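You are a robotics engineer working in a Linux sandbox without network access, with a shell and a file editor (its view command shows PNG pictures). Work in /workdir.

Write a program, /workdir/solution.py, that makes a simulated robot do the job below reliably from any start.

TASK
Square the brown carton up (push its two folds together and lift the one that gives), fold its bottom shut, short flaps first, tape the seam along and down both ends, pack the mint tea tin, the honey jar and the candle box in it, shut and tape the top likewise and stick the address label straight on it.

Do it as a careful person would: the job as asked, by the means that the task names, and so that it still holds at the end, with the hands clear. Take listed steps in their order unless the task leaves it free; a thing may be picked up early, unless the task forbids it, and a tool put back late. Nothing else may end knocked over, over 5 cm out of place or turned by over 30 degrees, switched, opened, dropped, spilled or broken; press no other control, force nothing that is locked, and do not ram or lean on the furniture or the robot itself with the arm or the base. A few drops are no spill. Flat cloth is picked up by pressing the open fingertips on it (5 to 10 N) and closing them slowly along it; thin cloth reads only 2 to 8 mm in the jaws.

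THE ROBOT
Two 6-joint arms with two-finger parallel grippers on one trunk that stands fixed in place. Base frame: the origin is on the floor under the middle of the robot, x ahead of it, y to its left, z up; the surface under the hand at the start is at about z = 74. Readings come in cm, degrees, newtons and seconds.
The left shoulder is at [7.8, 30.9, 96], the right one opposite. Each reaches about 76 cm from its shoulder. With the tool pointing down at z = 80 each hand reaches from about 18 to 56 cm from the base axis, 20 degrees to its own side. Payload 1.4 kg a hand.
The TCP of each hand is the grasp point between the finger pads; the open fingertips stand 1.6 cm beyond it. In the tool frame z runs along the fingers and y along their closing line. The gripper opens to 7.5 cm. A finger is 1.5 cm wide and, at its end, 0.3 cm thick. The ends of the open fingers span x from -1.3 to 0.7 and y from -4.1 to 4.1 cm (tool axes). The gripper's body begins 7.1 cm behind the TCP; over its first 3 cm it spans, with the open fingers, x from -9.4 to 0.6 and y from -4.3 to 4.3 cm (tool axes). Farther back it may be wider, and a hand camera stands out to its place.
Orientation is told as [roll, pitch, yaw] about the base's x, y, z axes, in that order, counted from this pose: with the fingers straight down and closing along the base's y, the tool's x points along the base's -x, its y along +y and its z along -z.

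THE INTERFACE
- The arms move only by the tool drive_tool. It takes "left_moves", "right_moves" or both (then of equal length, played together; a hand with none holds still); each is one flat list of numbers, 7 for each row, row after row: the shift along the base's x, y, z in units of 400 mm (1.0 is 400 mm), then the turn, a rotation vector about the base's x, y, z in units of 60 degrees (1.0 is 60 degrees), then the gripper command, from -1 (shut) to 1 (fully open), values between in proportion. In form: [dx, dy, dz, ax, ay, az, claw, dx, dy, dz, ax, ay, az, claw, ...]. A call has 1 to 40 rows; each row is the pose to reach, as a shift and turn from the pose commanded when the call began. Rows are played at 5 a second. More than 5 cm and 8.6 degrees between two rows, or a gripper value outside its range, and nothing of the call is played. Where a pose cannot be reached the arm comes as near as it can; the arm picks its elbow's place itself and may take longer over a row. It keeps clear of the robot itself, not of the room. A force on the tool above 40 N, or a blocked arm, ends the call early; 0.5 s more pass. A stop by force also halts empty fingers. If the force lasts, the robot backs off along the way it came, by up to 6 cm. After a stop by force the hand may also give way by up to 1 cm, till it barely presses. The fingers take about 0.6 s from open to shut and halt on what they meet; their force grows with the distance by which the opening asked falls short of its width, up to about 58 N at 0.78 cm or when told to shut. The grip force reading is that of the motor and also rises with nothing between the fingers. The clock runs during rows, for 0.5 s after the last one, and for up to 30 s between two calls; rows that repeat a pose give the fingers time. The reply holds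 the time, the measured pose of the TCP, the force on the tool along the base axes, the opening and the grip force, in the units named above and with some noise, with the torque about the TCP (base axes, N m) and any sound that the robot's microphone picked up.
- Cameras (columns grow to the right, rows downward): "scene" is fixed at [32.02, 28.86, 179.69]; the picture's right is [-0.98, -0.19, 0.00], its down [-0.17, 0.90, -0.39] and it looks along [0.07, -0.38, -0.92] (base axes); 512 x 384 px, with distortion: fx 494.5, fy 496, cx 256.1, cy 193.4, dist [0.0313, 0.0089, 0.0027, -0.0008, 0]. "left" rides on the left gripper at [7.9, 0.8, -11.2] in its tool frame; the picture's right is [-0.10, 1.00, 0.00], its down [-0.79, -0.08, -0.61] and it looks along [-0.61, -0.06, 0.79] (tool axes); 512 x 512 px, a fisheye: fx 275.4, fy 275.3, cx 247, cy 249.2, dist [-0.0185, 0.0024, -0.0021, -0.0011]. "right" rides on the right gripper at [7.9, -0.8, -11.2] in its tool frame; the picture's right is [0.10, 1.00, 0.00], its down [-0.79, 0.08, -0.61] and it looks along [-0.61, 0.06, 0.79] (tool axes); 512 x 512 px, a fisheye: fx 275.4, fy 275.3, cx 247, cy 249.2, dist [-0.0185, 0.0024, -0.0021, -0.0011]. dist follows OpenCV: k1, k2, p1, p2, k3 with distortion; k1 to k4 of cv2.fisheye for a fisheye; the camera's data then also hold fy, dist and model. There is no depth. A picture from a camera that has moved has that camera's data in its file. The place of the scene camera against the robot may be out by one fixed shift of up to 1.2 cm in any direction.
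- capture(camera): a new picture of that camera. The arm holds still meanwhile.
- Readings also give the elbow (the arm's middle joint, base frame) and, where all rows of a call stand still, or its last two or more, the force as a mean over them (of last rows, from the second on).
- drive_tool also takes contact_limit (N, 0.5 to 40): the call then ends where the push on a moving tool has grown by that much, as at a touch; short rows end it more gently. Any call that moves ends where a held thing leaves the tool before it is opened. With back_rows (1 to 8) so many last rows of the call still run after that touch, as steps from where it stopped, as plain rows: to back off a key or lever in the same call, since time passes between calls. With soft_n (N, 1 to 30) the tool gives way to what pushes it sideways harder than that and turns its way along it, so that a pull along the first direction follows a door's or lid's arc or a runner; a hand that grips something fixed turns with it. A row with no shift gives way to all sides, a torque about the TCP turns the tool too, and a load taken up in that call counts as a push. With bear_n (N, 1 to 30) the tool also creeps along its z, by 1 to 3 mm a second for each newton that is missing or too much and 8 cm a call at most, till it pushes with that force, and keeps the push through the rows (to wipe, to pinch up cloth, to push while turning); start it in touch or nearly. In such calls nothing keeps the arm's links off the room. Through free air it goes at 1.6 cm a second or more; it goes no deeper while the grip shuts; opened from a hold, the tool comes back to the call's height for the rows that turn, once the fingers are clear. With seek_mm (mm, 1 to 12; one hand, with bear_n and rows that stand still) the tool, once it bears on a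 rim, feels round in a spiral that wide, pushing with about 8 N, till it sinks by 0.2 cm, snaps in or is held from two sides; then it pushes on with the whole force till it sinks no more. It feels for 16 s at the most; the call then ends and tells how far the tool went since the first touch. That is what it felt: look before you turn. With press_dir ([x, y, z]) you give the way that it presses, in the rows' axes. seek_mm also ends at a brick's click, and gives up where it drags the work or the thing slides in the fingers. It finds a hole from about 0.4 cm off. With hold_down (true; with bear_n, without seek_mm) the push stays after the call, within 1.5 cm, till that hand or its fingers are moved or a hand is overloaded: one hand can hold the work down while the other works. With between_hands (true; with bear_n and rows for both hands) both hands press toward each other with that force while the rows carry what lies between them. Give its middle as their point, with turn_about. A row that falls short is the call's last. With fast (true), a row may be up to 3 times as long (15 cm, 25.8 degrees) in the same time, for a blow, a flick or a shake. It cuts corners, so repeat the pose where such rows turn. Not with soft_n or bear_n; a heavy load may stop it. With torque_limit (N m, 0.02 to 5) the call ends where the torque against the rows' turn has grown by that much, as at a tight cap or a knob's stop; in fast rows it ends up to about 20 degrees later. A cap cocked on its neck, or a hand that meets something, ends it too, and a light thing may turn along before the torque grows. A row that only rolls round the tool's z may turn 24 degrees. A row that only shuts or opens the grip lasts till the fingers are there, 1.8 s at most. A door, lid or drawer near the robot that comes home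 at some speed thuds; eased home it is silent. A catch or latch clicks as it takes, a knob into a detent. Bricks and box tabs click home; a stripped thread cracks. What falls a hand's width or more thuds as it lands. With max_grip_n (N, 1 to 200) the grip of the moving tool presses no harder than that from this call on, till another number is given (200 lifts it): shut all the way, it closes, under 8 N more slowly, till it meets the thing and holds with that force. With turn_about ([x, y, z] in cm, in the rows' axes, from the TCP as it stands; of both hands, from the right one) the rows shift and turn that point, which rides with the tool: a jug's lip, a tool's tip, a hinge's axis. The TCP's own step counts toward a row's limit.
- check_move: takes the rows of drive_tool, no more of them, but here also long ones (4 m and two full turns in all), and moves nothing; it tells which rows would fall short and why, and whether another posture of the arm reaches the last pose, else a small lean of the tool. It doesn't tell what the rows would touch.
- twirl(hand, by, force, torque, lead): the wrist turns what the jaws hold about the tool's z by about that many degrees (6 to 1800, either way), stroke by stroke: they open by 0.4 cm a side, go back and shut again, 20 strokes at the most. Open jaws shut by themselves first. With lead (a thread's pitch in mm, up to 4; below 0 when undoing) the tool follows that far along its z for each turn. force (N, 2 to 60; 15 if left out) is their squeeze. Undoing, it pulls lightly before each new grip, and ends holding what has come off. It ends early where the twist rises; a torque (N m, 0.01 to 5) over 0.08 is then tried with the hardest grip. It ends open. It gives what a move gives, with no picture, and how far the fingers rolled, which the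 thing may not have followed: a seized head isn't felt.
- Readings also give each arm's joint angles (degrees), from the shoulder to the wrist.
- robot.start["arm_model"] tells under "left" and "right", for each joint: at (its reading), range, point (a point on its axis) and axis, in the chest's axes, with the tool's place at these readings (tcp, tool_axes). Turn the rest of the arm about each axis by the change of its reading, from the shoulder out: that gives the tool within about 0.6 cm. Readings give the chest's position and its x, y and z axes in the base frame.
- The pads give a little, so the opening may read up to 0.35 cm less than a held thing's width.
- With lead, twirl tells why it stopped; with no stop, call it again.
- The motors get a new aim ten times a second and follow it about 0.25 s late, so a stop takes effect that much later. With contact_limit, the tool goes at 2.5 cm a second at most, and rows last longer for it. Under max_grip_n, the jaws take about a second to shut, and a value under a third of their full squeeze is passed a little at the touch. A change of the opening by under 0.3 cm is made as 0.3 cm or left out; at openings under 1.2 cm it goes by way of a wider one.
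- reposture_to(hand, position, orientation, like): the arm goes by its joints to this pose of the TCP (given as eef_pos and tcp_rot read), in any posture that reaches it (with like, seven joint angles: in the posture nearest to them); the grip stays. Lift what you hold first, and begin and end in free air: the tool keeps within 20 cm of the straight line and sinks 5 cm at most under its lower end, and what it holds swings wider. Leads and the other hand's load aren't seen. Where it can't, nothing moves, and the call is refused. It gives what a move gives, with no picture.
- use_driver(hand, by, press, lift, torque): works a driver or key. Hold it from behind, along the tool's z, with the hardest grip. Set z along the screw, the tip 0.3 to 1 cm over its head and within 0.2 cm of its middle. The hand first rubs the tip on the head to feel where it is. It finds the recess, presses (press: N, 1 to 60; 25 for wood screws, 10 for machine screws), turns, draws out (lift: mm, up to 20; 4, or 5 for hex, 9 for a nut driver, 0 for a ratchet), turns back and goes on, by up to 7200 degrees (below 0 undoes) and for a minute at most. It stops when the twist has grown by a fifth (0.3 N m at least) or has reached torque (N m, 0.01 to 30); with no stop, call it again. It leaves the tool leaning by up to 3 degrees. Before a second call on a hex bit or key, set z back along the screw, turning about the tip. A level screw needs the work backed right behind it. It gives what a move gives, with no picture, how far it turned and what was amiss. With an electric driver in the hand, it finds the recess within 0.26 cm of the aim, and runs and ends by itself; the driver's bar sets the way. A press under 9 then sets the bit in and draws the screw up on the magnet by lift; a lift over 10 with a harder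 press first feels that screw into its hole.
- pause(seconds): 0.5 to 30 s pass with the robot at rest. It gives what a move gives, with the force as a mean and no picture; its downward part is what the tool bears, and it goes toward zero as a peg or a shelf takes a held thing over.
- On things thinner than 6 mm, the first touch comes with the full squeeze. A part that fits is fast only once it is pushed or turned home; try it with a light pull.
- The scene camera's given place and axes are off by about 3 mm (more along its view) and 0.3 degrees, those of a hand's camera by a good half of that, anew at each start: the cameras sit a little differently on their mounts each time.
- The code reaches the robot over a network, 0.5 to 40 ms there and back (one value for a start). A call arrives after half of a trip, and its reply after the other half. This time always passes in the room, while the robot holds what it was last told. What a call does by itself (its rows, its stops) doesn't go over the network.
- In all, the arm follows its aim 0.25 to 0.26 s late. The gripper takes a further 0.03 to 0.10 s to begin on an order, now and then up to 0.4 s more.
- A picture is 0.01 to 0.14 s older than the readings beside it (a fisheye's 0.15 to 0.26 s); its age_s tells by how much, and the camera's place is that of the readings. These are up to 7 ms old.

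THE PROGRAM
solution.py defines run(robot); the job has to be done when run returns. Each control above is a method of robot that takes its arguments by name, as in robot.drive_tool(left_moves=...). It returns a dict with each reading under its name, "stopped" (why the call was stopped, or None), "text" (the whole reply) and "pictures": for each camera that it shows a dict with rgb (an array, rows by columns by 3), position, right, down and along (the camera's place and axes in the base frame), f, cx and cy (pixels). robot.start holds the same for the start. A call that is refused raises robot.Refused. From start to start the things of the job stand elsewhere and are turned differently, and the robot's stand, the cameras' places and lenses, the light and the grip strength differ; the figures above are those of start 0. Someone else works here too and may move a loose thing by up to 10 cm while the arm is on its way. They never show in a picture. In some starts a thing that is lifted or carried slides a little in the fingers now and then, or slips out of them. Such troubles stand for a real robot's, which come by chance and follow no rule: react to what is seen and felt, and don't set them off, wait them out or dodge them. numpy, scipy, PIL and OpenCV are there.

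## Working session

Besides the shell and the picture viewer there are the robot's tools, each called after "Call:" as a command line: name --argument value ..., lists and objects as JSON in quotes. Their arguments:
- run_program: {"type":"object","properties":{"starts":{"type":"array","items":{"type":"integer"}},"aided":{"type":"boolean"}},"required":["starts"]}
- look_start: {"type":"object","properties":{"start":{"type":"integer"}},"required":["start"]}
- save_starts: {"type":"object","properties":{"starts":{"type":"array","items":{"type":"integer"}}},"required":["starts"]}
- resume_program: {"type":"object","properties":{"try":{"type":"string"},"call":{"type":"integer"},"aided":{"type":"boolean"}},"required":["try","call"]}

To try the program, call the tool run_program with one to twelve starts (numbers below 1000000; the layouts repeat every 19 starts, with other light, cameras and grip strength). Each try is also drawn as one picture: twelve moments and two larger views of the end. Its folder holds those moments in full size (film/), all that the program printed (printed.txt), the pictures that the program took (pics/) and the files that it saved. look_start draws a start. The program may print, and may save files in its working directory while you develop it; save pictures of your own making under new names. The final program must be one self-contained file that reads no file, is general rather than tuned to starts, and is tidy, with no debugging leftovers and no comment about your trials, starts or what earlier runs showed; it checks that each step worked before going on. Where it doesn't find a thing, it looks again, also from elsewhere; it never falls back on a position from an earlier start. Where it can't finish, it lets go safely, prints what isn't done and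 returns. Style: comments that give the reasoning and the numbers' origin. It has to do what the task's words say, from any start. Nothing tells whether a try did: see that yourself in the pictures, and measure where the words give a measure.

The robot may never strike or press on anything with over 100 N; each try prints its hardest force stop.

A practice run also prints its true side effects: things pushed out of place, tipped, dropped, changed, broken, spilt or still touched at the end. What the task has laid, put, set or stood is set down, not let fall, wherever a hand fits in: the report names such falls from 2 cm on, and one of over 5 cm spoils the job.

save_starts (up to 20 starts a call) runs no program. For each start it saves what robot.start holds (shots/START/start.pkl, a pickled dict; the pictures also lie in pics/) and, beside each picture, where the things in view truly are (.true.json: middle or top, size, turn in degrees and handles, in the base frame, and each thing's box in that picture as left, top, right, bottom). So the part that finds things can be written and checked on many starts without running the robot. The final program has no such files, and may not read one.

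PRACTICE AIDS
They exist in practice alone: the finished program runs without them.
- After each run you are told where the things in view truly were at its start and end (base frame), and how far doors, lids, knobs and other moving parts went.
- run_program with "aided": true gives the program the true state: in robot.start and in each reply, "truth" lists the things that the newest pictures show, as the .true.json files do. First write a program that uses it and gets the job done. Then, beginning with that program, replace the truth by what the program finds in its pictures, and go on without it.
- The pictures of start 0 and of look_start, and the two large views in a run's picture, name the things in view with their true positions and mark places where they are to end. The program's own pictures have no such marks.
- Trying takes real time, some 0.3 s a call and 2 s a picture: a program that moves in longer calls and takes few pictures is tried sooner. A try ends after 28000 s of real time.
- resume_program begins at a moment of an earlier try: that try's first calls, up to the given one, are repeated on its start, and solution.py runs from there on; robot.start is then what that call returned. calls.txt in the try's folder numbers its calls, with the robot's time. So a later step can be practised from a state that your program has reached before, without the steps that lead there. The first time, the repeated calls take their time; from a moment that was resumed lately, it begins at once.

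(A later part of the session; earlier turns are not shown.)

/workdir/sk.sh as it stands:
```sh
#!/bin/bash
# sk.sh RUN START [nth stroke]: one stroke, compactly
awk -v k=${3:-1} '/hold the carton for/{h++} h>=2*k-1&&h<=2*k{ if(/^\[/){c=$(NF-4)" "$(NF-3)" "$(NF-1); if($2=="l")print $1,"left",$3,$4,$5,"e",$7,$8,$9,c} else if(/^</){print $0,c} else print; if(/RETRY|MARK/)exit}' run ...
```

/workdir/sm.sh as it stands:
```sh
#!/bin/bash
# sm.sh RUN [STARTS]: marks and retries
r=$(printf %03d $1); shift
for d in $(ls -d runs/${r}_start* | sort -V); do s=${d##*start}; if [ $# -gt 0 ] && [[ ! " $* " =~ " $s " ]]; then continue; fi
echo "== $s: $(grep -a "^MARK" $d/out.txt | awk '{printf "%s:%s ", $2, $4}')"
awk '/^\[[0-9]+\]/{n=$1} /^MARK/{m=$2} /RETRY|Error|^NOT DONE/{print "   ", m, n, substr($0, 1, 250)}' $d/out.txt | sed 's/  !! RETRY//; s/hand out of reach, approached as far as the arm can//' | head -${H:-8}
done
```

Call:
run_program --starts '[58,64,40,41,42,44,51,52]' --aided true

```text
start 58: the program ran to its end; ended at 1711 s after 1706 calls; force stops 0; side effects: none; picture: runs/117_start58/film.png
truly, at the start (base frame, cm): mint tea tin middle [26.2, 20.3, 78.0], turned -75.0 degrees; brown carton inside top [29.2, -16.3, 81.8], turned -116.0 degrees; honey jar middle [28.1, 13.2, 77.8], turned -75.0 degrees; candle box middle [30.0, 6.0, 77.1], turned 15.0 degrees; address label middle [45.9, 7.9, 81.5], turned -99.0 degrees; brown carton left wall middle [34.6, -15.0, 74.8], turned to 2.0 degrees (shut 90.0, open 0.0); brown carton left bottom flap middle [27.2, -11.3, 74.8], turned to 0.0 degrees (shut 90.0, open 0.0); brown carton front bottom flap middle [25.3, -14.3, 74.2], turned to 0.0 degrees (shut 90.0, open 0.0);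 gift tray middle [28.1, 13.2, 74.7], turned -75.0 degrees; brown carton left top flap middle [42.0, -18.7, 74.8], turned to 0.0 degrees (shut 90.0, open 0.0); brown carton front top flap middle [40.7, -22.0, 74.2], turned to 0.0 degrees (shut 90.0, open 0.0); brown carton back wall middle [26.3, -31.6, 75.1], turned to 178.0 degrees (shut 90.0, open 0.0); brown carton back bottom flap middle [18.6, -27.7, 75.1], turned to 0.0 degrees (shut 90.0, open 0.0); label feeder middle [48.5, 7.6, 77.7], turned -99.0 degrees; brown carton back top flap middle [34.1, -35.4, 75.1], turned to 0.0 degrees (shut 90.0, open 0.0); leaflet middle [67.0, -26.2, 87.3], turned -100.0 degrees
truly, at the end (base frame, cm): brown carton middle [43.8, -20.4, 79.0], turned -62.0 degrees; address label middle [33.7, -24.5, 84.0], turned -153.0 degrees; brown carton back top flap middle [33.8, -26.3, 83.8], turned to 90.2 degrees (shut 90.0, open 0.0); brown carton right top flap middle [40.4, -30.9, 83.0], turned to 95.9 degrees (shut 90.0, open 0.0); brown carton back wall middle [30.5, -28.1, 79.0], turned to 92.4 degrees (shut 90.0, open 0.0); brown carton right wall middle [42.3, -34.2, 79.0], turned to 87.6 degrees (shut 90.0, open 0.0); brown carton front top flap middle [40.4, -22.2, 83.8], turned to 89.9 degrees (shut 90.0, open 0.0); red tape gun middle [35.9, -57.7, 76.9], turned -17.0 degrees; brown carton left top flap middle [33.8, -17.7, 83.4], turned to 89.9 degrees (shut 90.0, open 0.0); brown carton left wall middle [31.9, -14.3, 79.0], turned to 87.6 degrees (shut 90.0, open 0.0); gift tray middle [28.1, 13.2, 74.7], turned -75.0 degrees
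truly, parts that move: brown carton left wall turns from 90 (shut) to 0 (open) degrees: 2 at the start, 2 to 135 on the way, 87.6 at the end; brown carton left bottom flap turns from 90 (shut) to 0 (open) degrees: 0 at the start, 0 to 159.3 on the way, 89.7 at the end; brown carton front bottom flap turns from 90 (shut) to 0 (open) degrees: 0 at the start, -56.5 to 90.5 on the way, 90 at the end; brown carton left top flap turns from 90 (shut) to 0 (open) degrees: 0 at the start, -59.4 to 104.7 on the way, 89.9 at the end; brown carton front top flap turns from 90 (shut) to 0 (open) degrees: 0 at the start, -58.3 to 89.9 on the way, 89.9 at the end; brown carton back wall turns from 90 (shut) to 0 (open) degrees: 178 at the start, 45 to 178 on the way, 92.4 at the end; brown carton back bottom flap turns from 90 (shut) to 0 (open) degrees: 0 at the start, -50.2 to 90.5 on the way, 90 at the end; brown carton back top flap turns from 90 (shut) to 0 (open) degrees: 0 at the start, -57.5 to 90.5 on the way, 90.2 at the end
wall 1954 cpu 125

start 64: the program ran to its end; ended at 1462 s after 1497 calls; force stops 0; side effects: none; picture: runs/117_start64/film.png
truly, at the start (base frame, cm): brown carton middle [29.7, -19.0, 74.2], turned -93.0 degrees; mint tea tin middle [31.7, 10.4, 78.0], turned 114.0 degrees; brown carton inside top [25.5, -18.7, 81.8], turned -93.0 degrees; honey jar middle [28.8, 17.1, 77.8], turned 114.0 degrees; candle box middle [25.8, 23.9, 77.1], turned -156.0 degrees; address label middle [44.7, 3.8, 81.5], turned -92.0 degrees; brown carton left top flap middle [38.2, -15.9, 74.8], turned to 0.0 degrees (shut 90.0, open 0.0); brown carton left wall middle [29.9, -15.5, 74.8], turned to 2.0 degrees (shut 90.0, open 0.0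); brown carton front top flap middle [38.4, -19.5, 74.2], turned to 0.0 degrees (shut 90.0, open 0.0); brown carton left bottom flap middle [21.7, -15.0, 74.8], turned to 0.0 degrees (shut 90.0, open 0.0); brown carton back top flap middle [37.5, -34.4, 75.1], turned to 0.0 degrees (shut 90.0, open 0.0); brown carton front bottom flap middle [21.1, -18.5, 74.2], turned to 0.0 degrees (shut 90.0, open 0.0); brown carton back wall middle [28.9, -33.9, 75.1], turned to 178.0 degrees (shut 90.0, open 0.0); brown carton right top flap middle [36.9, -37.9, 74.4], turned to -0.0 degrees (shut 90.0, open 0.0); brown carton right wall middle [28.7, -37.5, 74.4], turned to 2.0 degrees (shut 90.0, open 0.0); brown carton back bottom flap middle [20.3, -33.4, 75.1], turned to 0.0 degrees (shut 90.0, open 0.0)
truly, at the end (base frame, cm): brown carton middle [44.6, -19.5, 79.0], turned -58.0 degrees; address label middle [35.9, -24.7, 84.0], turned -149.0 degrees; brown carton back top flap middle [35.2, -26.2, 83.8], turned to 90.2 degrees (shut 90.0, open 0.0); brown carton right top flap middle [42.1, -30.2, 83.2], turned to 92.9 degrees (shut 90.0, open 0.0); brown carton back wall middle [32.0, -28.3, 79.0], turned to 92.4 degrees (shut 90.0, open 0.0); brown carton right wall middle [44.3, -33.4, 79.0], turned to 87.6 degrees (shut 90.0, open 0.0); red tape gun middle [33.2, -60.7, 76.9], turned 10.0 degrees; brown carton front top flap middle [41.4, -21.6, 83.8], turned to 90.0 degrees (shut 90.0, open 0.0); brown carton left top flap middle [34.5, -17.6, 83.4], turned to 89.9 degrees (shut 90.0, open 0.0); brown carton back bottom flap middle [35.2, -26.2, 74.2], turned to 90.0 degrees (shut 90.0, open 0.0); brown carton left wall middle [32.3, -14.5, 79.0], turned to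 87.6 degrees (shut 90.0, open 0.0); gift tray middle [28.8, 17.1, 74.7], turned 114.0 degrees; leaflet middle [62.8, -26.2, 87.3], turned -81.0 degrees
truly, parts that move: brown carton left top flap turns from 90 (shut) to 0 (open) degrees: 0 at the start, -55.3 to 104 on the way, 89.9 at the end; brown carton left wall turns from 90 (shut) to 0 (open) degrees: 2 at the start, 2 to 135 on the way, 87.6 at the end; brown carton front top flap turns from 90 (shut) to 0 (open) degrees: 0 at the start, -61.2 to 90 on the way, 90 at the end; brown carton left bottom flap turns from 90 (shut) to 0 (open) degrees: 0 at the start, 0 to 154.4 on the way, 89.7 at the end; brown carton back top flap turns from 90 (shut) to 0 (open) degrees: 0 at the start, -55.9 to 90.4 on the way, 90.2 at the end; brown carton front bottom flap turns from 90 (shut) to 0 (open) degrees: 0 at the start, -55.5 to 90.4 on the way, 90 at the end; brown carton back wall turns from 90 (shut) to 0 (open) degrees: 178 at the start, 45 to 178 on the way, 92.4 at the end; brown carton right top flap turns from 90 (shut) to 0 (open) degrees: -0 at the start, -58.5 to 153.7 on the way, 92.9 at the end
wall 1717 cpu 101

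start 40: the program ran to its end; ended at 1763 s after 1759 calls; force stops 0; side effects: none; picture: runs/117_start40/film.png
truly, at the start (base frame, cm): brown carton middle [33.2, -12.8, 74.2], turned -94.0 degrees; mint tea tin middle [28.1, 5.7, 78.0], turned 95.0 degrees; brown carton inside top [29.0, -12.5, 81.8], turned -94.0 degrees; honey jar middle [27.5, 13.1, 77.8], turned 95.0 degrees; candle box middle [26.8, 20.5, 77.1], turned -175.0 degrees; address label middle [42.4, 10.8, 81.5], turned -73.0 degrees; gift tray middle [27.5, 13.1, 74.7], turned 95.0 degrees; label feeder middle [44.9, 11.6, 77.7], turned -73.0 degrees; brown carton left wall middle [33.5, -9.3, 74.8], turned to 2.0 degrees (shut 90.0, open 0.0); brown carton left bottom flap middle [25.3, -8.7, 74.8], turned to 0.0 degrees (shut 90.0, open 0.0); brown carton front bottom flap middle [24.6, -12.2, 74.2], turned to 0.0 degrees (shut 90.0, open 0.0); brown carton back wall middle [32.1, -27.8, 75.1], turned to 178.0 degrees (shut 90.0, open 0.0); brown carton back bottom flap middle [23.5, -27.1, 75.1], turned to 0.0 degrees (shut 90.0, open 0.0); brown carton left top flap middle [41.7, -9.9, 74.8], turned to 0.0 degrees (shut 90.0, open 0.0); brown carton front top flap middle [41.8, -13.4, 74.2], turned to 0.0 degrees (shut 90.0, open 0.0); brown carton back top flap middle [40.7, -28.4, 75.1], turned to 0.0 degrees (shut 90.0, open 0.0)
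truly, at the end (base frame, cm): brown carton middle [45.5, -16.6, 79.0], turned -58.0 degrees; address label middle [36.8, -21.4, 84.2], turned -148.0 degrees; red tape gun middle [35.2, -52.5, 76.9], turned 11.0 degrees; brown carton back top flap middle [36.0, -23.2, 83.8], turned to 90.1 degrees (shut 90.0, open 0.0); brown carton right top flap middle [42.9, -27.3, 82.9], turned to 97.5 degrees (shut 90.0, open 0.0); brown carton back wall middle [32.8, -25.2, 79.0], turned to 92.5 degrees (shut 90.0, open 0.0); brown carton right wall middle [45.0, -30.5, 79.0], turned to 87.5 degrees (shut 90.0, open 0.0); brown carton front top flap middle [42.3, -18.6, 83.9], turned to 88.6 degrees (shut 90.0, open 0.0); brown carton left top flap middle [35.4, -14.6, 83.4], turned to 89.8 degrees (shut 90.0, open 0.0); brown carton back bottom flap middle [36.0, -23.2, 74.2], turned to 90.0 degrees (shut 90.0, open 0.0); brown carton left wall middle [33.3, -11.4, 79.0], turned to 87.5 degrees (shut 90.0, open 0.0); gift tray middle [27.5, 13.1, 74.7], turned 95.0 degrees
truly, parts that move: brown carton left wall turns from 90 (shut) to 0 (open) degrees: 2 at the start, 2 to 135 on the way, 87.5 at the end; brown carton left bottom flap turns from 90 (shut) to 0 (open) degrees: 0 at the start, 0 to 153.6 on the way, 89.7 at the end; brown carton front bottom flap turns from 90 (shut) to 0 (open) degrees: 0 at the start, -56.4 to 90.4 on the way, 90 at the end; brown carton back wall turns from 90 (shut) to 0 (open) degrees: 178 at the start, 45 to 178 on the way, 92.5 at the end; brown carton back bottom flap turns from 90 (shut) to 0 (open) degrees: 0 at the start, -50.1 to 90.5 on the way, 90 at the end; brown carton left top flap turns from 90 (shut) to 0 (open) degrees: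 0 at the start, -58.4 to 105.6 on the way, 89.8 at the end; brown carton front top flap turns from 90 (shut) to 0 (open) degrees: 0 at the start, -57.2 to 88.9 on the way, 88.6 at the end; brown carton back top flap turns from 90 (shut) to 0 (open) degrees: 0 at the start, -57.3 to 90.5 on the way, 90.1 at the end
wall 1993 cpu 122

start 41: the program ran to its end; ended at 1634 s after 1587 calls; force stops 0; side effects: none; picture: runs/117_start41/film.png
truly, at the start (base frame, cm): brown carton middle [37.5, -16.0, 74.2], turned -90.0 degrees; mint tea tin middle [31.1, 2.7, 78.0], turned 95.0 degrees; brown carton inside top [33.3, -16.0, 81.8], turned -90.0 degrees; honey jar middle [30.4, 10.1, 77.8], turned 95.0 degrees; candle box middle [29.7, 17.5, 77.1], turned -175.0 degrees; address label middle [49.4, 12.0, 81.5], turned -90.0 degrees; gift tray middle [30.4, 10.1, 74.7], turned 95.0 degrees; brown carton left wall middle [37.5, -12.5, 74.8], turned to 2.0 degrees (shut 90.0, open 0.0); brown carton front bottom flap middle [28.9, -16.0, 74.2], turned to 0.0 degrees (shut 90.0, open 0.0); brown carton left bottom flap middle [29.3, -12.5, 74.8], turned to 0.0 degrees (shut 90.0, open 0.0); brown carton back wall middle [37.5, -31.0, 75.1], turned to 178.0 degrees (shut 90.0, open 0.0); brown carton back bottom flap middle [28.9, -31.0, 75.1], turned to 0.0 degrees (shut 90.0, open 0.0); brown carton left top flap middle [45.8, -12.5, 74.8], turned to 0.0 degrees (shut 90.0, open 0.0); brown carton front top flap middle [46.2, -16.0, 74.2], turned to 0.0 degrees (shut 90.0, open 0.0); brown carton back top flap middle [46.2, -31.0, 75.1], turned to 0.0 degrees (shut 90.0, open 0.0); label feeder middle [52.0, 12.0, 77.7], turned -90.0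 degrees
truly, at the end (base frame, cm): brown carton middle [51.6, 1.2, 79.7], turned -38.0 degrees; brown carton inside top [46.7, -4.7, 75.5], turned -38.0 degrees; address label middle [45.6, -7.0, 84.8], turned -129.0 degrees; red tape gun middle [40.7, -55.1, 76.9], turned 1.0 degrees; brown carton back wall middle [42.5, -11.2, 79.7], turned to 91.6 degrees (shut 90.0, open 0.0)
truly, parts that move: brown carton left wall turns from 90 (shut) to 0 (open) degrees: 2 at the start, 2 to 135 on the way, 88.4 at the end; brown carton front bottom flap turns from 90 (shut) to 0 (open) degrees: 0 at the start, -54.7 to 90.5 on the way, 90 at the end; brown carton left bottom flap turns from 90 (shut) to 0 (open) degrees: 0 at the start, 0 to 157.3 on the way, 89.7 at the end; brown carton back wall turns from 90 (shut) to 0 (open) degrees: 178 at the start, 45 to 178 on the way, 91.6 at the end; brown carton back bottom flap turns from 90 (shut) to 0 (open) degrees: 0 at the start, -51.4 to 90.5 on the way, 90 at the end; brown carton left top flap turns from 90 (shut) to 0 (open) degrees: 0 at the start, -57.9 to 105.6 on the way, 89.8 at the end; brown carton front top flap turns from 90 (shut) to 0 (open) degrees: 0 at the start, -42.1 to 89.2 on the way, 89.2 at the end; brown carton back top flap turns from 90 (shut) to 0 (open) degrees: 0 at the start, -41.1 to 90.6 on the way, 90.1 at the end
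wall 1880 cpu 113

start 42: the program ran to its end; ended at 1706 s after 1686 calls; force stops 0; side effects: none; picture: runs/117_start42/film.png
truly, at the start (base frame, cm): brown carton middle [39.3, -21.0, 74.2], turned -99.0 degrees; mint tea tin middle [34.9, 15.4, 78.0], turned -81.0 degrees; brown carton inside top [35.1, -20.4, 81.8], turned -99.0 degrees; honey jar middle [36.0, 8.1, 77.8], turned -81.0 degrees; candle box middle [37.1, 0.8, 77.1], turned 9.0 degrees; address label middle [54.2, 9.6, 81.5], turned -85.0 degrees; brown carton front bottom flap middle [30.7, -19.6, 74.2], turned to 0.0 degrees (shut 90.0, open 0.0); brown carton left bottom flap middle [31.7, -16.2, 74.8], turned to 0.0 degrees (shut 90.0, open 0.0); brown carton left wall middle [39.8, -17.6, 74.8], turned to 2.0 degrees (shut 90.0, open 0.0); brown carton back bottom flap middle [28.4, -34.4, 75.1], turned to 0.0 degrees (shut 90.0, open 0.0); brown carton back wall middle [36.9, -35.8, 75.1], turned to 178.0 degrees (shut 90.0, open 0.0); brown carton left top flap middle [48.0, -18.9, 74.8], turned to 0.0 degrees (shut 90.0, open 0.0); brown carton front top flap middle [47.8, -22.4, 74.2], turned to 0.0 degrees (shut 90.0, open 0.0); brown carton back top flap middle [45.4, -37.2, 75.1], turned to 0.0 degrees (shut 90.0, open 0.0); gift tray middle [36.0, 8.1, 74.7], turned -81.0 degrees; red tape gun middle [44.9, -59.1, 76.9], turned 11.0 degrees
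truly, at the end (base frame, cm): brown carton middle [54.9, -5.3, 80.1], turned -47.0 degrees; address label middle [47.4, -13.3, 84.7], turned -138.0 degrees; red tape gun middle [45.1, -59.2, 76.9], turned 12.0 degrees; brown carton back wall middle [44.1, -16.2, 79.5], turned to 92.5 degrees (shut 90.0, open 0.0); brown carton back top flap middle [47.0, -13.9, 84.4], turned to 90.2 degrees (shut 90.0, open 0.0); brown carton right top flap middle [54.5, -16.5, 83.7], turned to 91.8 degrees (shut 90.0, open 0.0)
truly, parts that move: brown carton front bottom flap turns from 90 (shut) to 0 (open) degrees: 0 at the start, -55.8 to 90.5 on the way, 90 at the end; brown carton left bottom flap turns from 90 (shut) to 0 (open) degrees: 0 at the start, 0 to 158.4 on the way, 89.7 at the end; brown carton left wall turns from 90 (shut) to 0 (open) degrees: 2 at the start, 2 to 135 on the way, 87.5 at the end; brown carton back bottom flap turns from 90 (shut) to 0 (open) degrees: 0 at the start, -52.3 to 90.1 on the way, 90 at the end; brown carton back wall turns from 90 (shut) to 0 (open) degrees: 178 at the start, 45 to 178 on the way, 92.5 at the end; brown carton left top flap turns from 90 (shut) to 0 (open) degrees: 0 at the start, -59.9 to 104 on the way, 89.8 at the end; brown carton front top flap turns from 90 (shut) to 0 (open) degrees: 0 at the start, -65.6 to 89.5 on the way, 89.4 at the end; brown carton back top flap turns from 90 (shut) to 0 (open) degrees: 0 at the start, -69 to 90.4 on the way, 90.2 at the end
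wall 1949 cpu 118

start 44: the program ran to its end; ended at 1687 s after 1694 calls; force stops 0; side effects: none; picture: runs/117_start44/film.png
truly, at the start (base frame, cm): brown carton middle [49.6, -23.2, 74.2], turned -91.0 degrees; mint tea tin middle [35.4, 23.8, 78.0], turned -97.0 degrees; brown carton inside top [45.4, -23.2, 81.8], turned -91.0 degrees; honey jar middle [34.5, 16.4, 77.8], turned -97.0 degrees; candle box middle [33.5, 9.1, 77.1], turned -7.0 degrees; address label middle [48.7, 3.5, 81.5], turned -83.0 degrees; brown carton left bottom flap middle [41.4, -19.6, 74.8], turned to 0.0 degrees (shut 90.0, open 0.0); brown carton front bottom flap middle [40.9, -23.1, 74.2], turned to 0.0 degrees (shut 90.0, open 0.0); brown carton back bottom flap middle [40.7, -38.1, 75.1], turned to 0.0 degrees (shut 90.0, open 0.0); brown carton left wall middle [49.6, -19.7, 74.8], turned to 2.0 degrees (shut 90.0, open 0.0); brown carton back wall middle [49.3, -38.2, 75.1], turned to 178.0 degrees (shut 90.0, open 0.0); brown carton left top flap middle [57.9, -19.9, 74.8], turned to 0.0 degrees (shut 90.0, open 0.0); gift tray middle [34.5, 16.4, 74.7], turned -97.0 degrees; brown carton front top flap middle [58.2, -23.4, 74.2], turned to 0.0 degrees (shut 90.0, open 0.0); brown carton back top flap middle [57.9, -38.4, 75.1], turned to 0.0 degrees (shut 90.0, open 0.0); label feeder middle [51.3, 3.8, 77.7], turned -83.0 degrees
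truly, at the end (base frame, cm): brown carton middle [44.5, -16.2, 79.0], turned -58.0 degrees; address label middle [35.6, -21.8, 84.1], turned -149.0 degrees; brown carton back top flap middle [35.1, -22.8, 83.8], turned to 90.2 degrees (shut 90.0, open 0.0); brown carton right top flap middle [42.0, -26.9, 83.2], turned to 93.8 degrees (shut 90.0, open 0.0); brown carton back wall middle [31.8, -24.8, 79.0], turned to 92.4 degrees (shut 90.0, open 0.0); brown carton right wall middle [44.1, -30.0, 79.0], turned to 87.6 degrees (shut 90.0, open 0.0); brown carton front top flap middle [41.3, -18.2, 83.9], turned to 89.3 degrees (shut 90.0, open 0.0); brown carton left top flap middle [34.4, -14.2, 83.4], turned to 89.8 degrees (shut 90.0, open 0.0); brown carton back bottom flap middle [35.1, -22.8, 74.2], turned to 90.0 degrees (shut 90.0, open 0.0); red tape gun middle [44.2, -63.6, 76.9], turned 5.0 degrees; gift tray middle [34.5, 16.4, 74.7], turned -97.0 degrees; brown carton left wall middle [32.3, -11.0, 79.0], turned to 87.6 degrees (shut 90.0, open 0.0)
truly, parts that move: brown carton left bottom flap turns from 90 (shut) to 0 (open) degrees: 0 at the start, 0 to 156.7 on the way, 89.7 at the end; brown carton front bottom flap turns from 90 (shut) to 0 (open) degrees: 0 at the start, -56.5 to 90.5 on the way, 89.9 at the end; brown carton back bottom flap turns from 90 (shut) to 0 (open) degrees: 0 at the start, -50.6 to 90.5 on the way, 90 at the end; brown carton left wall turns from 90 (shut) to 0 (open) degrees: 2 at the start, 2 to 135 on the way, 87.6 at the end; brown carton back wall turns from 90 (shut) to 0 (open) degrees: 178 at the start, 45 to 178 on the way, 92.4 at the end; brown carton left top flap turns from 90 (shut) to 0 (open) degrees: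 0 at the start, -58.4 to 104.5 on the way, 89.8 at the end; brown carton front top flap turns from 90 (shut) to 0 (open) degrees: 0 at the start, -57.2 to 89.7 on the way, 89.3 at the end; brown carton back top flap turns from 90 (shut) to 0 (open) degrees: 0 at the start, -61.2 to 90.4 on the way, 90.2 at the end
wall 1885 cpu 120

start 51: the program ran to its end; ended at 1462 s after 1476 calls; force stops 0; side effects: none; picture: runs/117_start51/film.png
truly, at the start (base frame, cm): brown carton middle [39.9, -14.6, 74.2], turned -107.0 degrees; mint tea tin middle [30.8, 22.9, 78.0], turned -64.0 degrees; brown carton inside top [35.9, -13.3, 81.8], turned -107.0 degrees; honey jar middle [34.1, 16.3, 77.8], turned -64.0 degrees; candle box middle [37.3, 9.6, 77.1], turned 26.0 degrees; address label middle [50.8, 13.4, 81.5], turned -85.0 degrees; brown carton front bottom flap middle [31.7, -12.0, 74.2], turned to 0.0 degrees (shut 90.0, open 0.0); brown carton left bottom flap middle [33.1, -8.8, 74.8], turned to 0.0 degrees (shut 90.0, open 0.0); brown carton back bottom flap middle [27.2, -26.3, 75.1], turned to 0.0 degrees (shut 90.0, open 0.0); brown carton left wall middle [41.0, -11.2, 74.8], turned to 2.0 degrees (shut 90.0, open 0.0); brown carton back wall middle [35.4, -28.9, 75.1], turned to 178.0 degrees (shut 90.0, open 0.0); brown carton left top flap middle [48.9, -13.7, 74.8], turned to 0.0 degrees (shut 90.0, open 0.0); brown carton front top flap middle [48.2, -17.2, 74.2], turned to 0.0 degrees (shut 90.0, open 0.0); brown carton back top flap middle [43.7, -31.5, 75.1], turned to 0.0 degrees (shut 90.0, open 0.0); gift tray middle [34.1, 16.3, 74.7], turned -64.0 degrees; label feeder middle [53.4, 13.6, 77.7], turned -85.0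 degrees
truly, at the end (base frame, cm): brown carton middle [44.7, -17.5, 79.0], turned -55.0 degrees; address label middle [36.9, -22.8, 84.3], turned -145.0 degrees; brown carton back top flap middle [35.4, -24.3, 83.8], turned to 90.1 degrees (shut 90.0, open 0.0); brown carton right top flap middle [42.7, -28.1, 83.0], turned to 95.8 degrees (shut 90.0, open 0.0); brown carton back wall middle [32.3, -26.5, 79.0], turned to 91.2 degrees (shut 90.0, open 0.0); brown carton right wall middle [44.9, -31.2, 79.0], turned to 88.8 degrees (shut 90.0, open 0.0); red tape gun middle [38.5, -58.1, 76.9], turned -17.0 degrees; brown carton front top flap middle [41.6, -19.6, 83.9], turned to 89.1 degrees (shut 90.0, open 0.0); brown carton left top flap middle [34.4, -15.9, 83.4], turned to 89.8 degrees (shut 90.0, open 0.0); brown carton back bottom flap middle [35.4, -24.3, 74.2], turned to 90.0 degrees (shut 90.0, open 0.0); gift tray middle [34.1, 16.3, 74.7], turned -64.0 degrees; brown carton left wall middle [32.1, -12.8, 79.0], turned to 88.8 degrees (shut 90.0, open 0.0); brown carton front bottom flap middle [41.6, -19.6, 74.2], turned to 90.0 degrees (shut 90.0, open 0.0)
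truly, parts that move: brown carton front bottom flap turns from 90 (shut) to 0 (open) degrees: 0 at the start, -54.6 to 90.5 on the way, 90 at the end; brown carton left bottom flap turns from 90 (shut) to 0 (open) degrees: 0 at the start, 0 to 153.6 on the way, 89.7 at the end; brown carton back bottom flap turns from 90 (shut) to 0 (open) degrees: 0 at the start, -50.4 to 90.6 on the way, 90 at the end; brown carton left wall turns from 90 (shut) to 0 (open) degrees: 2 at the start, 2 to 135 on the way, 88.8 at the end; brown carton back wall turns from 90 (shut) to 0 (open) degrees: 178 at the start, 45 to 178 on the way, 91.2 at the end; brown carton left top flap turns from 90 (shut) to 0 (open) degrees: 0 at the start, -55.9 to 105.5 on the way, 89.8 at the end; brown carton front top flap turns from 90 (shut) to 0 (open) degrees: 0 at the start, -62.6 to 90.3 on the way, 89.1 at the end; brown carton back top flap turns from 90 (shut) to 0 (open) degrees: 0 at the start, -64.9 to 90.6 on the way, 90.1 at the end
wall 1676 cpu 103

start 52: the program ran to its end; ended at 1832 s after 1718 calls; force stops 0; side effects: none; picture: runs/117_start52/film.png
truly, at the start (base frame, cm): brown carton middle [27.3, -21.2, 74.2], turned -84.0 degrees; mint tea tin middle [27.8, 3.5, 78.0], turned 82.0 degrees; brown carton inside top [23.1, -21.7, 81.8], turned -84.0 degrees; honey jar middle [28.8, 10.8, 77.8], turned 82.0 degrees; candle box middle [29.9, 18.2, 77.1], turned 172.0 degrees; address label middle [44.9, 10.5, 81.5], turned -87.0 degrees; brown carton back top flap middle [37.4, -35.2, 75.1], turned to 0.0 degrees (shut 90.0, open 0.0); brown carton back wall middle [28.9, -36.1, 75.1], turned to 178.0 degrees (shut 90.0, open 0.0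); brown carton front top flap middle [35.9, -20.3, 74.2], turned to 0.0 degrees (shut 90.0, open 0.0); brown carton left top flap middle [35.1, -16.9, 74.8], turned to 0.0 degrees (shut 90.0, open 0.0); brown carton left wall middle [26.9, -17.7, 74.8], turned to 2.0 degrees (shut 90.0, open 0.0); brown carton back bottom flap middle [20.3, -37.1, 75.1], turned to 0.0 degrees (shut 90.0, open 0.0); brown carton front bottom flap middle [18.7, -22.2, 74.2], turned to 0.0 degrees (shut 90.0, open 0.0); brown carton left bottom flap middle [18.7, -18.6, 74.8], turned to 0.0 degrees (shut 90.0, open 0.0); leaflet middle [63.8, -30.1, 87.3], turned -86.0 degrees; gift tray middle [28.8, 10.8, 74.7], turned 82.0 degrees
truly, at the end (base frame, cm): brown carton middle [43.8, -17.3, 79.0], turned -58.0 degrees; address label middle [35.4, -21.7, 84.0], turned -149.0 degrees; brown carton back top flap middle [34.4, -24.0, 83.8], turned to 90.2 degrees (shut 90.0, open 0.0); brown carton right top flap middle [41.3, -28.0, 83.3], turned to 92.2 degrees (shut 90.0, open 0.0); brown carton back wall middle [31.2, -26.1, 79.0], turned to 92.5 degrees (shut 90.0, open 0.0); brown carton right wall middle [43.4, -31.2, 79.0], turned to 87.5 degrees (shut 90.0, open 0.0); red tape gun middle [32.7, -61.4, 76.9], turned -20.0 degrees; brown carton front top flap middle [40.6, -19.4, 83.8], turned to 90.0 degrees (shut 90.0, open 0.0); brown carton left top flap middle [33.7, -15.4, 83.4], turned to 89.9 degrees (shut 90.0, open 0.0); brown carton back bottom flap middle [34.4, -24.0, 74.2], turned to 90.0 degrees (shut 90.0, open 0.0); brown carton left wall middle [31.5, -12.2, 79.0], turned to 87.5 degrees (shut 90.0, open 0.0)
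truly, parts that move: brown carton back top flap turns from 90 (shut) to 0 (open) degrees: 0 at the start, -61.1 to 90.4 on the way, 90.2 at the end; brown carton back wall turns from 90 (shut) to 0 (open) degrees: 178 at the start, 45 to 178 on the way, 92.5 at the end; brown carton front top flap turns from 90 (shut) to 0 (open) degrees: 0 at the start, -43.8 to 90 on the way, 90 at the end; brown carton left top flap turns from 90 (shut) to 0 (open) degrees: 0 at the start, -59.9 to 103.4 on the way, 89.9 at the end; brown carton left wall turns from 90 (shut) to 0 (open) degrees: 2 at the start, 2 to 135 on the way, 87.5 at the end; brown carton back bottom flap turns from 90 (shut) to 0 (open) degrees: 0 at the start, -51.6 to 90.6 on the way, 90 at the end; brown carton front bottom flap turns from 90 (shut) to 0 (open) degrees: 0 at the start, -55.3 to 90.5 on the way, 90 at the end; brown carton left bottom flap turns from 90 (shut) to 0 (open) degrees: 0 at the start, 0 to 153.8 on the way, 89.7 at the end
wall 2038 cpu 133
```

```bash
cd /workdir; H=10 ./sm.sh 117
```

```text
== 40: survey:121 aside:145 open:192 square:270 bottom:490 tape:661 over:729 spread:837 tin:883 jar:923 candles:965 top:1181 tape2:1650 label:1695 press:1721 back:1755 
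    top [1267]  the carton has not come to its place ['<lambda>', 'tape_seam', 'slide']
    top [1369]  the carton has not come to its place ['<lambda>', 'tape_seam', 'slide']
== 41: survey:121 aside:155 open:202 square:284 bottom:500 tape:663 over:731 spread:834 tin:878 jar:918 candles:960 top:1245 tape2:1484 label:1527 press:1551 back:1583 
    over [763]  the left hand is held up ['spread_flaps', 'bend_until', 'push_flaps', 'follow']
    candles [1063]  right hand would fall short: row 16, 17, 18, 19, 20, 21, 22, 23, 24, 25 (row 16: the arm would meet the robot's body; short by 0.2 cm and 4.0 degrees; another posture of the arm reaches the last pose) ['fold_top', 'fold_shut', 'push_flaps'
    top [1461]  the carton's left end is not taped ['<lambda>', 'tape_seam', 'check_tape']
== 42: survey:121 aside:155 open:250 square:330 bottom:548 tape:747 over:819 spread:911 tin:953 jar:995 candles:1074 top:1290 tape2:1575 label:1622 press:1648 back:1682 
    aside [188]  the carton does not open ['open_carton']
    top [1552]  the carton's left end is not taped ['<lambda>', 'tape_seam', 'check_tape']
== 44: survey:121 aside:155 open:252 square:330 bottom:540 tape:787 over:903 spread:1001 tin:1047 jar:1093 candles:1166 top:1384 tape2:1591 label:1634 press:1660 back:1690 
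    aside [188]  the carton does not open ['open_carton']
== 51: survey:121 aside:145 open:192 square:272 bottom:486 tape:651 over:721 spread:825 tin:871 jar:915 candles:992 top:1208 tape2:1373 label:1418 press:1442 back:1472 
== 52: survey:121 aside:155 open:202 square:475 bottom:691 tape:868 over:938 spread:1033 tin:1116 jar:1152 candles:1194 top:1400 tape2:1605 label:1654 press:1680 back:1714 
    open [246]  the fingers missed the carton's flap ['square_up', 'set_square', 'shear', '__init__', 'take_flaps']
    open [313]  the fingers missed the carton's flap ['square_up', 'set_square', 'shear', '__init__', 'take_flaps']
    open [376]  the fingers missed the carton's flap ['square_up', 'set_square', 'shear', '__init__', 'take_flaps']
    over [972]  the right hand is held up ['spread_flaps', 'bend_until', 'push_flaps', 'follow']
== 58: survey:121 aside:147 open:196 square:276 bottom:488 tape:663 over:729 spread:829 tin:875 jar:927 candles:1074 top:1292 tape2:1599 label:1648 press:1674 back:1702 
    jar [980]  stopped in row 5 (right hand): the held thing left the tool; the commanded pose is now the measured one ['<lambda>', 'pack', 'put_in', 'pick_up', 'shift', 'move', 'follow', 'play', 'drive', 'drive']
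    jar [1017]  stopped in row 5 (right hand): the held thing left the tool; the commanded pose is now the measured one ['<lambda>', 'pack', 'put_in', 'pick_up', 'shift', 'move', 'follow', 'play', 'drive', 'drive']
    top [1360]  stopped in row 5 (right hand): the held thing left the tool; the commanded pose is now the measured one ['<lambda>', 'tape_seam', 'take_gun', 'pick_up', 'shift', 'move', 'follow', 'play', 'drive', 'drive']
== 64: survey:121 aside:149 open:196 square:274 bottom:488 tape:657 over:735 spread:829 tin:873 jar:915 candles:959 top:1171 tape2:1386 label:1435 press:1459 back:1493 
```

```bash
cd /workdir && ./sk.sh 117 41 2 | tail -42; echo; ./sk.sh 117 42 2 | tail -32
```

```text
<1365> 2.9 6.3 F 5.5 0.5 | is 2.7 0.6 6.5 L96 a0.1 | T 2.8 0.7 6.5 rip t90 !! heard:
<1367> 1.4 6.3 F 5.5 0.4 | is 1.5 0.4 6.5 L93 a-0.2 | T 1.5 0.6 6.4 rip t90 !! heard:
<1369> 1.5 6.3 F 5.5 0.0 | is 1.6 0.4 6.5 L93 a-0.4 | T 1.5 0.8 6.5  44.9 -16.3 y-58
[1371] left 35.2 -15.2 87.1 e 0.0 0.0 0.2 44.9 -16.3 y-58
[1373] left 39.1 -10.5 88.1 e 0.1 0.4 -0.5 44.9 -16.3 y-58
[1375] left 39.1 -10.5 88.1 e -0.0 0.1 -0.3 44.9 -16.3 y-58
[1377] left 39.1 -10.5 88.1 e -0.1 0.1 -0.2 44.9 -16.3 y-58
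[1379] left 39.1 -10.5 88.1 e -0.1 0.1 -0.2 44.9 -16.3 y-58
[1381] left 39.1 -10.5 84.1 e -0.2 0.1 -0.1 44.9 -16.3 y-58
<1383> 0.2 6.3 F 5.5 0.4 | is 0.1 0.1 6.5 L87 a-0.4 | T 0.2 0.3 6.5  44.9 -16.3 y-58
<1385> -1.3 6.3 F 5.5 0.4 | is -1.6 -0.0 6.5 L81 a-0.4 | T -1.5 0.2 6.4 rip t90 !! heard:
<1387> -2.8 6.3 F 5.5 0.2 | is -3.0 0.1 6.5 L75 a-0.4 | T -3.0 0.3 6.5 rip t90 !! heard:
<1389> -4.3 6.3 F 5.5 0.1 | is -4.2 -0.1 6.5 L68 a-0.4 | T -4.1 0.3 6.5 rip t90 !! heard:
<1391> -5.8 6.3 F 5.5 0.2 | is -5.6 -0.0 6.6 L59 a-0.4 | T -5.6 0.2 6.5  44.9 -16.3 y-58
<1393> -7.3 6.3 F 5.5 0.4 | is -7.4 -0.0 6.6 L50 a-0.4 | T -7.2 0.1 6.4 rip t90 !! heard:
<1395> -8.8 6.3 F 5.5 0.4 | is -8.3 -0.3 6.5 L41 a-0.2 | T -8.2 -0.3 6.3 rip t90 !! heard:
<1397> -10.3 6.3 F 5.5 0.8 | is -10.0 -0.2 6.5 L38 a-0.1 | T -9.7 -0.1 6.5 rip t90 !! heard:
<1399> -11.0 6.3 F 4.0 1.0 | is -10.7 0.0 6.6 L38 a-0.1 | T -10.6 0.2 6.4  44.9 -16.3 y-58
<1401> -11.7 6.3 F 4.0 1.2 | is -14.8 0.4 3.8 L44 a-0.4 | T -14.8 0.7 3.4  44.9 -16.3 y-58
<1403> -12.7 3.6 F 0.0 1.2 | is -13.5 -0.6 2.0 L38 a-0.0 | T -13.5 -0.4 1.6  44.9 -16.3 y-58
<1405> -12.7 3.6 F 0.0 -0.2 | is -13.1 -0.2 2.7 L37 a0.1 | T -13.2 -0.1 2.2  44.9 -16.3 y-58
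<1407> -12.7 3.6 F 0.0 -1.0 | is -13.3 0.2 3.3 L37 a-0.0 | T -13.4 0.3 2.9  44.9 -16.3 y-58
<1409> -12.4 3.6 F 3.0 0.0 | is -12.3 -0.1 3.8 L35 a0.0 | T -12.6 0.1 3.3  44.9 -16.3 y-58
<1411> -12.4 3.6 F 5.5 0.0 | is -12.1 -0.1 3.8 L35 a0.1 | T -12.7 0.2 3.3 rip t90 !! heard:
<1413> -12.4 2.3 F 5.5 1.2 | is -12.1 -0.2 2.6 L35 a0.2 | T -12.7 0.1 2.1  44.9 -16.3 y-58
<1415> -12.4 0.8 F 5.5 1.4 | is -12.1 -0.1 1.0 L35 a0.3 | T -12.6 0.4 0.5 rip t90 !! heard:
<1417> -12.4 -0.7 F 5.5 1.5 | is -12.1 0.0 -0.5 L35 a0.2 | T -12.7 0.4 -1.1 snap, rip !! None snap,
<1419> -12.4 -2.2 F 5.5 1.6 | is -12.2 -0.1 -1.9 L35 a0.3 | T -12.7 0.3 -2.4  44.9 -16.3 y-58
<1421> -12.4 -1.9 F 4.0 0.0 | is -12.2 0.1 -1.9 L43 a0.2 | T -12.6 0.5 -2.4  44.9 -16.3 y-58
<1423> -12.4 -1.9 F 4.0 0.0 | is -12.6 1.2 -0.7 L55 a-0.5 | T -13.2 1.8 -1.0  44.9 -16.3 y-58
<1425> -15.4 0.3 F 0.0 0.0 | is -16.1 -0.1 0.1 L56 a-0.4 | T -16.2 0.2 -0.3  44.9 -16.3 y-58
<1427> -15.4 10.0 F 0.0 0.0 | is -15.5 -0.1 10.1 L60 a-0.4 | T -15.9 0.2 9.7 snap t90 !! heard:
<1429> 9.0 10.0 F 0.0 0.0 | is 9.8 0.0 9.9 L94 a-0.4 | T 9.6 0.1 9.8  44.9 -16.3 y-58
  LOOK tape gun 39.6 -59.0 16.5  moved 0.1 -0.0 -0.5 score 0.75 err -0.3 0.1 0.0 -0.5
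[1449] left 39.1 -10.5 87.1 e -0.4 0.8 -1.9 44.5 -15.3 y-57
[1451] left 28.3 44.9 103.3 e 0.1 0.5 0.4 51.4 1.6 y-37
[1455] left 40.3 -15.2 96.4 e -0.4 -0.4 -0.3 51.4 1.6 y-37
[1458] left 33.7 -4.6 95.8 e -0.0 -0.1 0.2 51.4 1.6 y-37
  TAPE L 0 0 0 0 0 0 0 0 0 0 0 0 0 0 0 0 [0.1 1.  0. ]
  TAPE R 0 0 1 0 5 10 13 17 23 21 10 0 0 0 0 0 [0. 0. 1.]
  TAPE left end 0 0 0 0 [0.2 1.  0. ]
  !! RETRY the carton's left end is not taped ['<lambda>', 'tape_seam', 'check_tape']

<1478> -0.3 6.3 F 5.5 0.4 | is -0.4 0.6 6.7 L85 a-0.3 | T -0.3 0.6 6.4 rip t90 !! heard:
<1480> -1.8 6.3 F 5.5 0.4 | is -1.9 0.3 6.8 L79 a-0.5 | T -2.0 0.4 6.4  46.3 -15.3 y-59
<1482> -3.3 6.3 F 5.5 0.3 | is -3.7 0.1 6.8 L73 a-0.6 | T -3.6 0.1 6.5 rip t90 !! heard:
<1484> -4.8 6.3 F 5.5 0.0 | is -4.6 -0.2 6.8 L64 a-0.4 | T -4.5 -0.2 6.4 rip t90 !! heard:
<1486> -6.3 6.3 F 5.5 0.2 | is -6.1 -0.1 6.8 L56 a-0.4 | T -6.0 -0.4 6.4 rip t90 !! heard:
<1488> -7.8 6.3 F 5.5 0.4 | is -7.6 -0.2 6.8 L47 a-0.2 | T -7.4 -0.7 6.4  46.3 -15.3 y-59
<1490> -9.3 6.3 F 5.5 0.6 | is -9.3 0.0 6.8 L39 a-0.3 | T -9.1 -0.4 6.3 rip t90 !! heard:
<1492> -10.0 6.3 F 4.0 0.6 | is -10.1 0.1 6.8 L38 a-0.3 | T -9.7 -0.2 6.4 rip t90 !! heard:
<1494> -10.7 6.3 F 4.0 0.6 | is -10.7 0.0 6.8 L38 a-0.3 | T -10.4 -0.3 6.4  46.3 -15.3 y-59
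<1496> -11.4 6.3 F 4.0 0.6 | is -11.4 0.1 6.8 L38 a-0.4 | T -11.1 -0.4 6.4  46.3 -15.3 y-59
<1498> -12.1 6.3 F 4.0 0.6 | is -14.7 -0.1 3.7 L43 a-0.3 | T -14.8 -0.4 3.0  46.3 -15.3 y-59
<1500> -12.7 3.9 F 0.0 0.0 | is -12.8 -0.5 3.5 L36 a0.0 | T -12.8 -0.5 2.9  46.3 -15.3 y-59
<1502> -12.4 3.9 F 3.0 0.0 | is -12.4 -0.3 3.6 L36 a0.2 | T -12.8 -0.3 2.9 rip t90 !! heard:
<1504> -12.4 3.9 F 5.5 0.0 | is -12.0 -0.5 3.8 L35 a0.5 | T -12.9 -0.3 2.9  46.3 -15.3 y-59
<1506> -12.4 2.3 F 5.5 1.0 | is -12.1 -0.1 2.3 L35 a0.6 | T -12.7 0.1 1.7  46.3 -15.3 y-59
<1508> -12.4 0.8 F 5.5 1.1 | is -12.1 0.1 0.8 L35 a0.5 | T -12.7 0.2 0.2 rip, snap, rip None heard: snap,
<1510> -12.4 -0.7 F 5.5 1.1 | is -12.2 0.1 -0.6 L35 a0.5 | T -12.6 0.4 -1.1  46.3 -15.3 y-59
<1512> -12.4 -2.2 F 5.5 1.3 | is -12.2 0.0 -2.1 L35 a0.5 | T -12.7 0.2 -2.6  46.3 -15.3 y-59
<1514> -12.4 -2.1 F 4.0 0.0 | is -12.3 0.2 -2.2 L43 a0.3 | T -12.7 0.5 -2.9 rip t90 !! heard:
<1516> -12.4 -2.2 F 4.0 0.0 | is -12.7 1.6 -0.7 L54 a-0.6 | T -13.1 1.6 -1.2  46.3 -15.3 y-59
<1518> -15.4 0.3 F 0.0 0.0 | is -15.8 -0.4 0.3 L55 a-0.4 | T -15.8 -0.6 -0.4  46.3 -15.3 y-59
<1520> -15.4 10.0 F 0.0 0.0 | is -15.4 -0.1 10.0 L60 a-0.3 | T -15.9 -0.4 9.2 snap t90 !! heard:
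<1522> 9.0 10.0 F 0.0 0.0 | is 9.8 -0.1 10.0 L94 a-0.2 | T 9.4 -0.4 9.8  46.3 -15.3 y-59
  LOOK tape gun 42.1 -65.7 25.4  moved 0.0 0.0 -0.6 score 0.72 err 0.1 0.1 0.0 0.4
[1540] left 41.3 -9.2 87.1 e -0.2 0.6 -1.7 46.6 -14.8 y-59
[1542] left 28.2 46.2 104.0 e 0.1 -0.0 0.1 54.8 -5.1 y-47
[1546] left 41.9 -12.8 96.6 e -0.4 -0.3 -0.3 54.8 -5.1 y-47
[1549] left 36.6 -2.1 95.1 e 0.0 0.1 -0.1 54.8 -5.1 y-47
  TAPE L 0 0 0 0 0 0 0 0 0 0 0 0 0 0 0 0 [0.1 1.  0. ]
  TAPE R 0 0 0 0 0 0 3 7 5 4 0 0 6 9 10 0 [0. 0. 1.]
  TAPE left end 0 0 0 0 [0.2 1.  0. ]
  !! RETRY the carton's left end is not taped ['<lambda>', 'tape_seam', 'check_tape']
```

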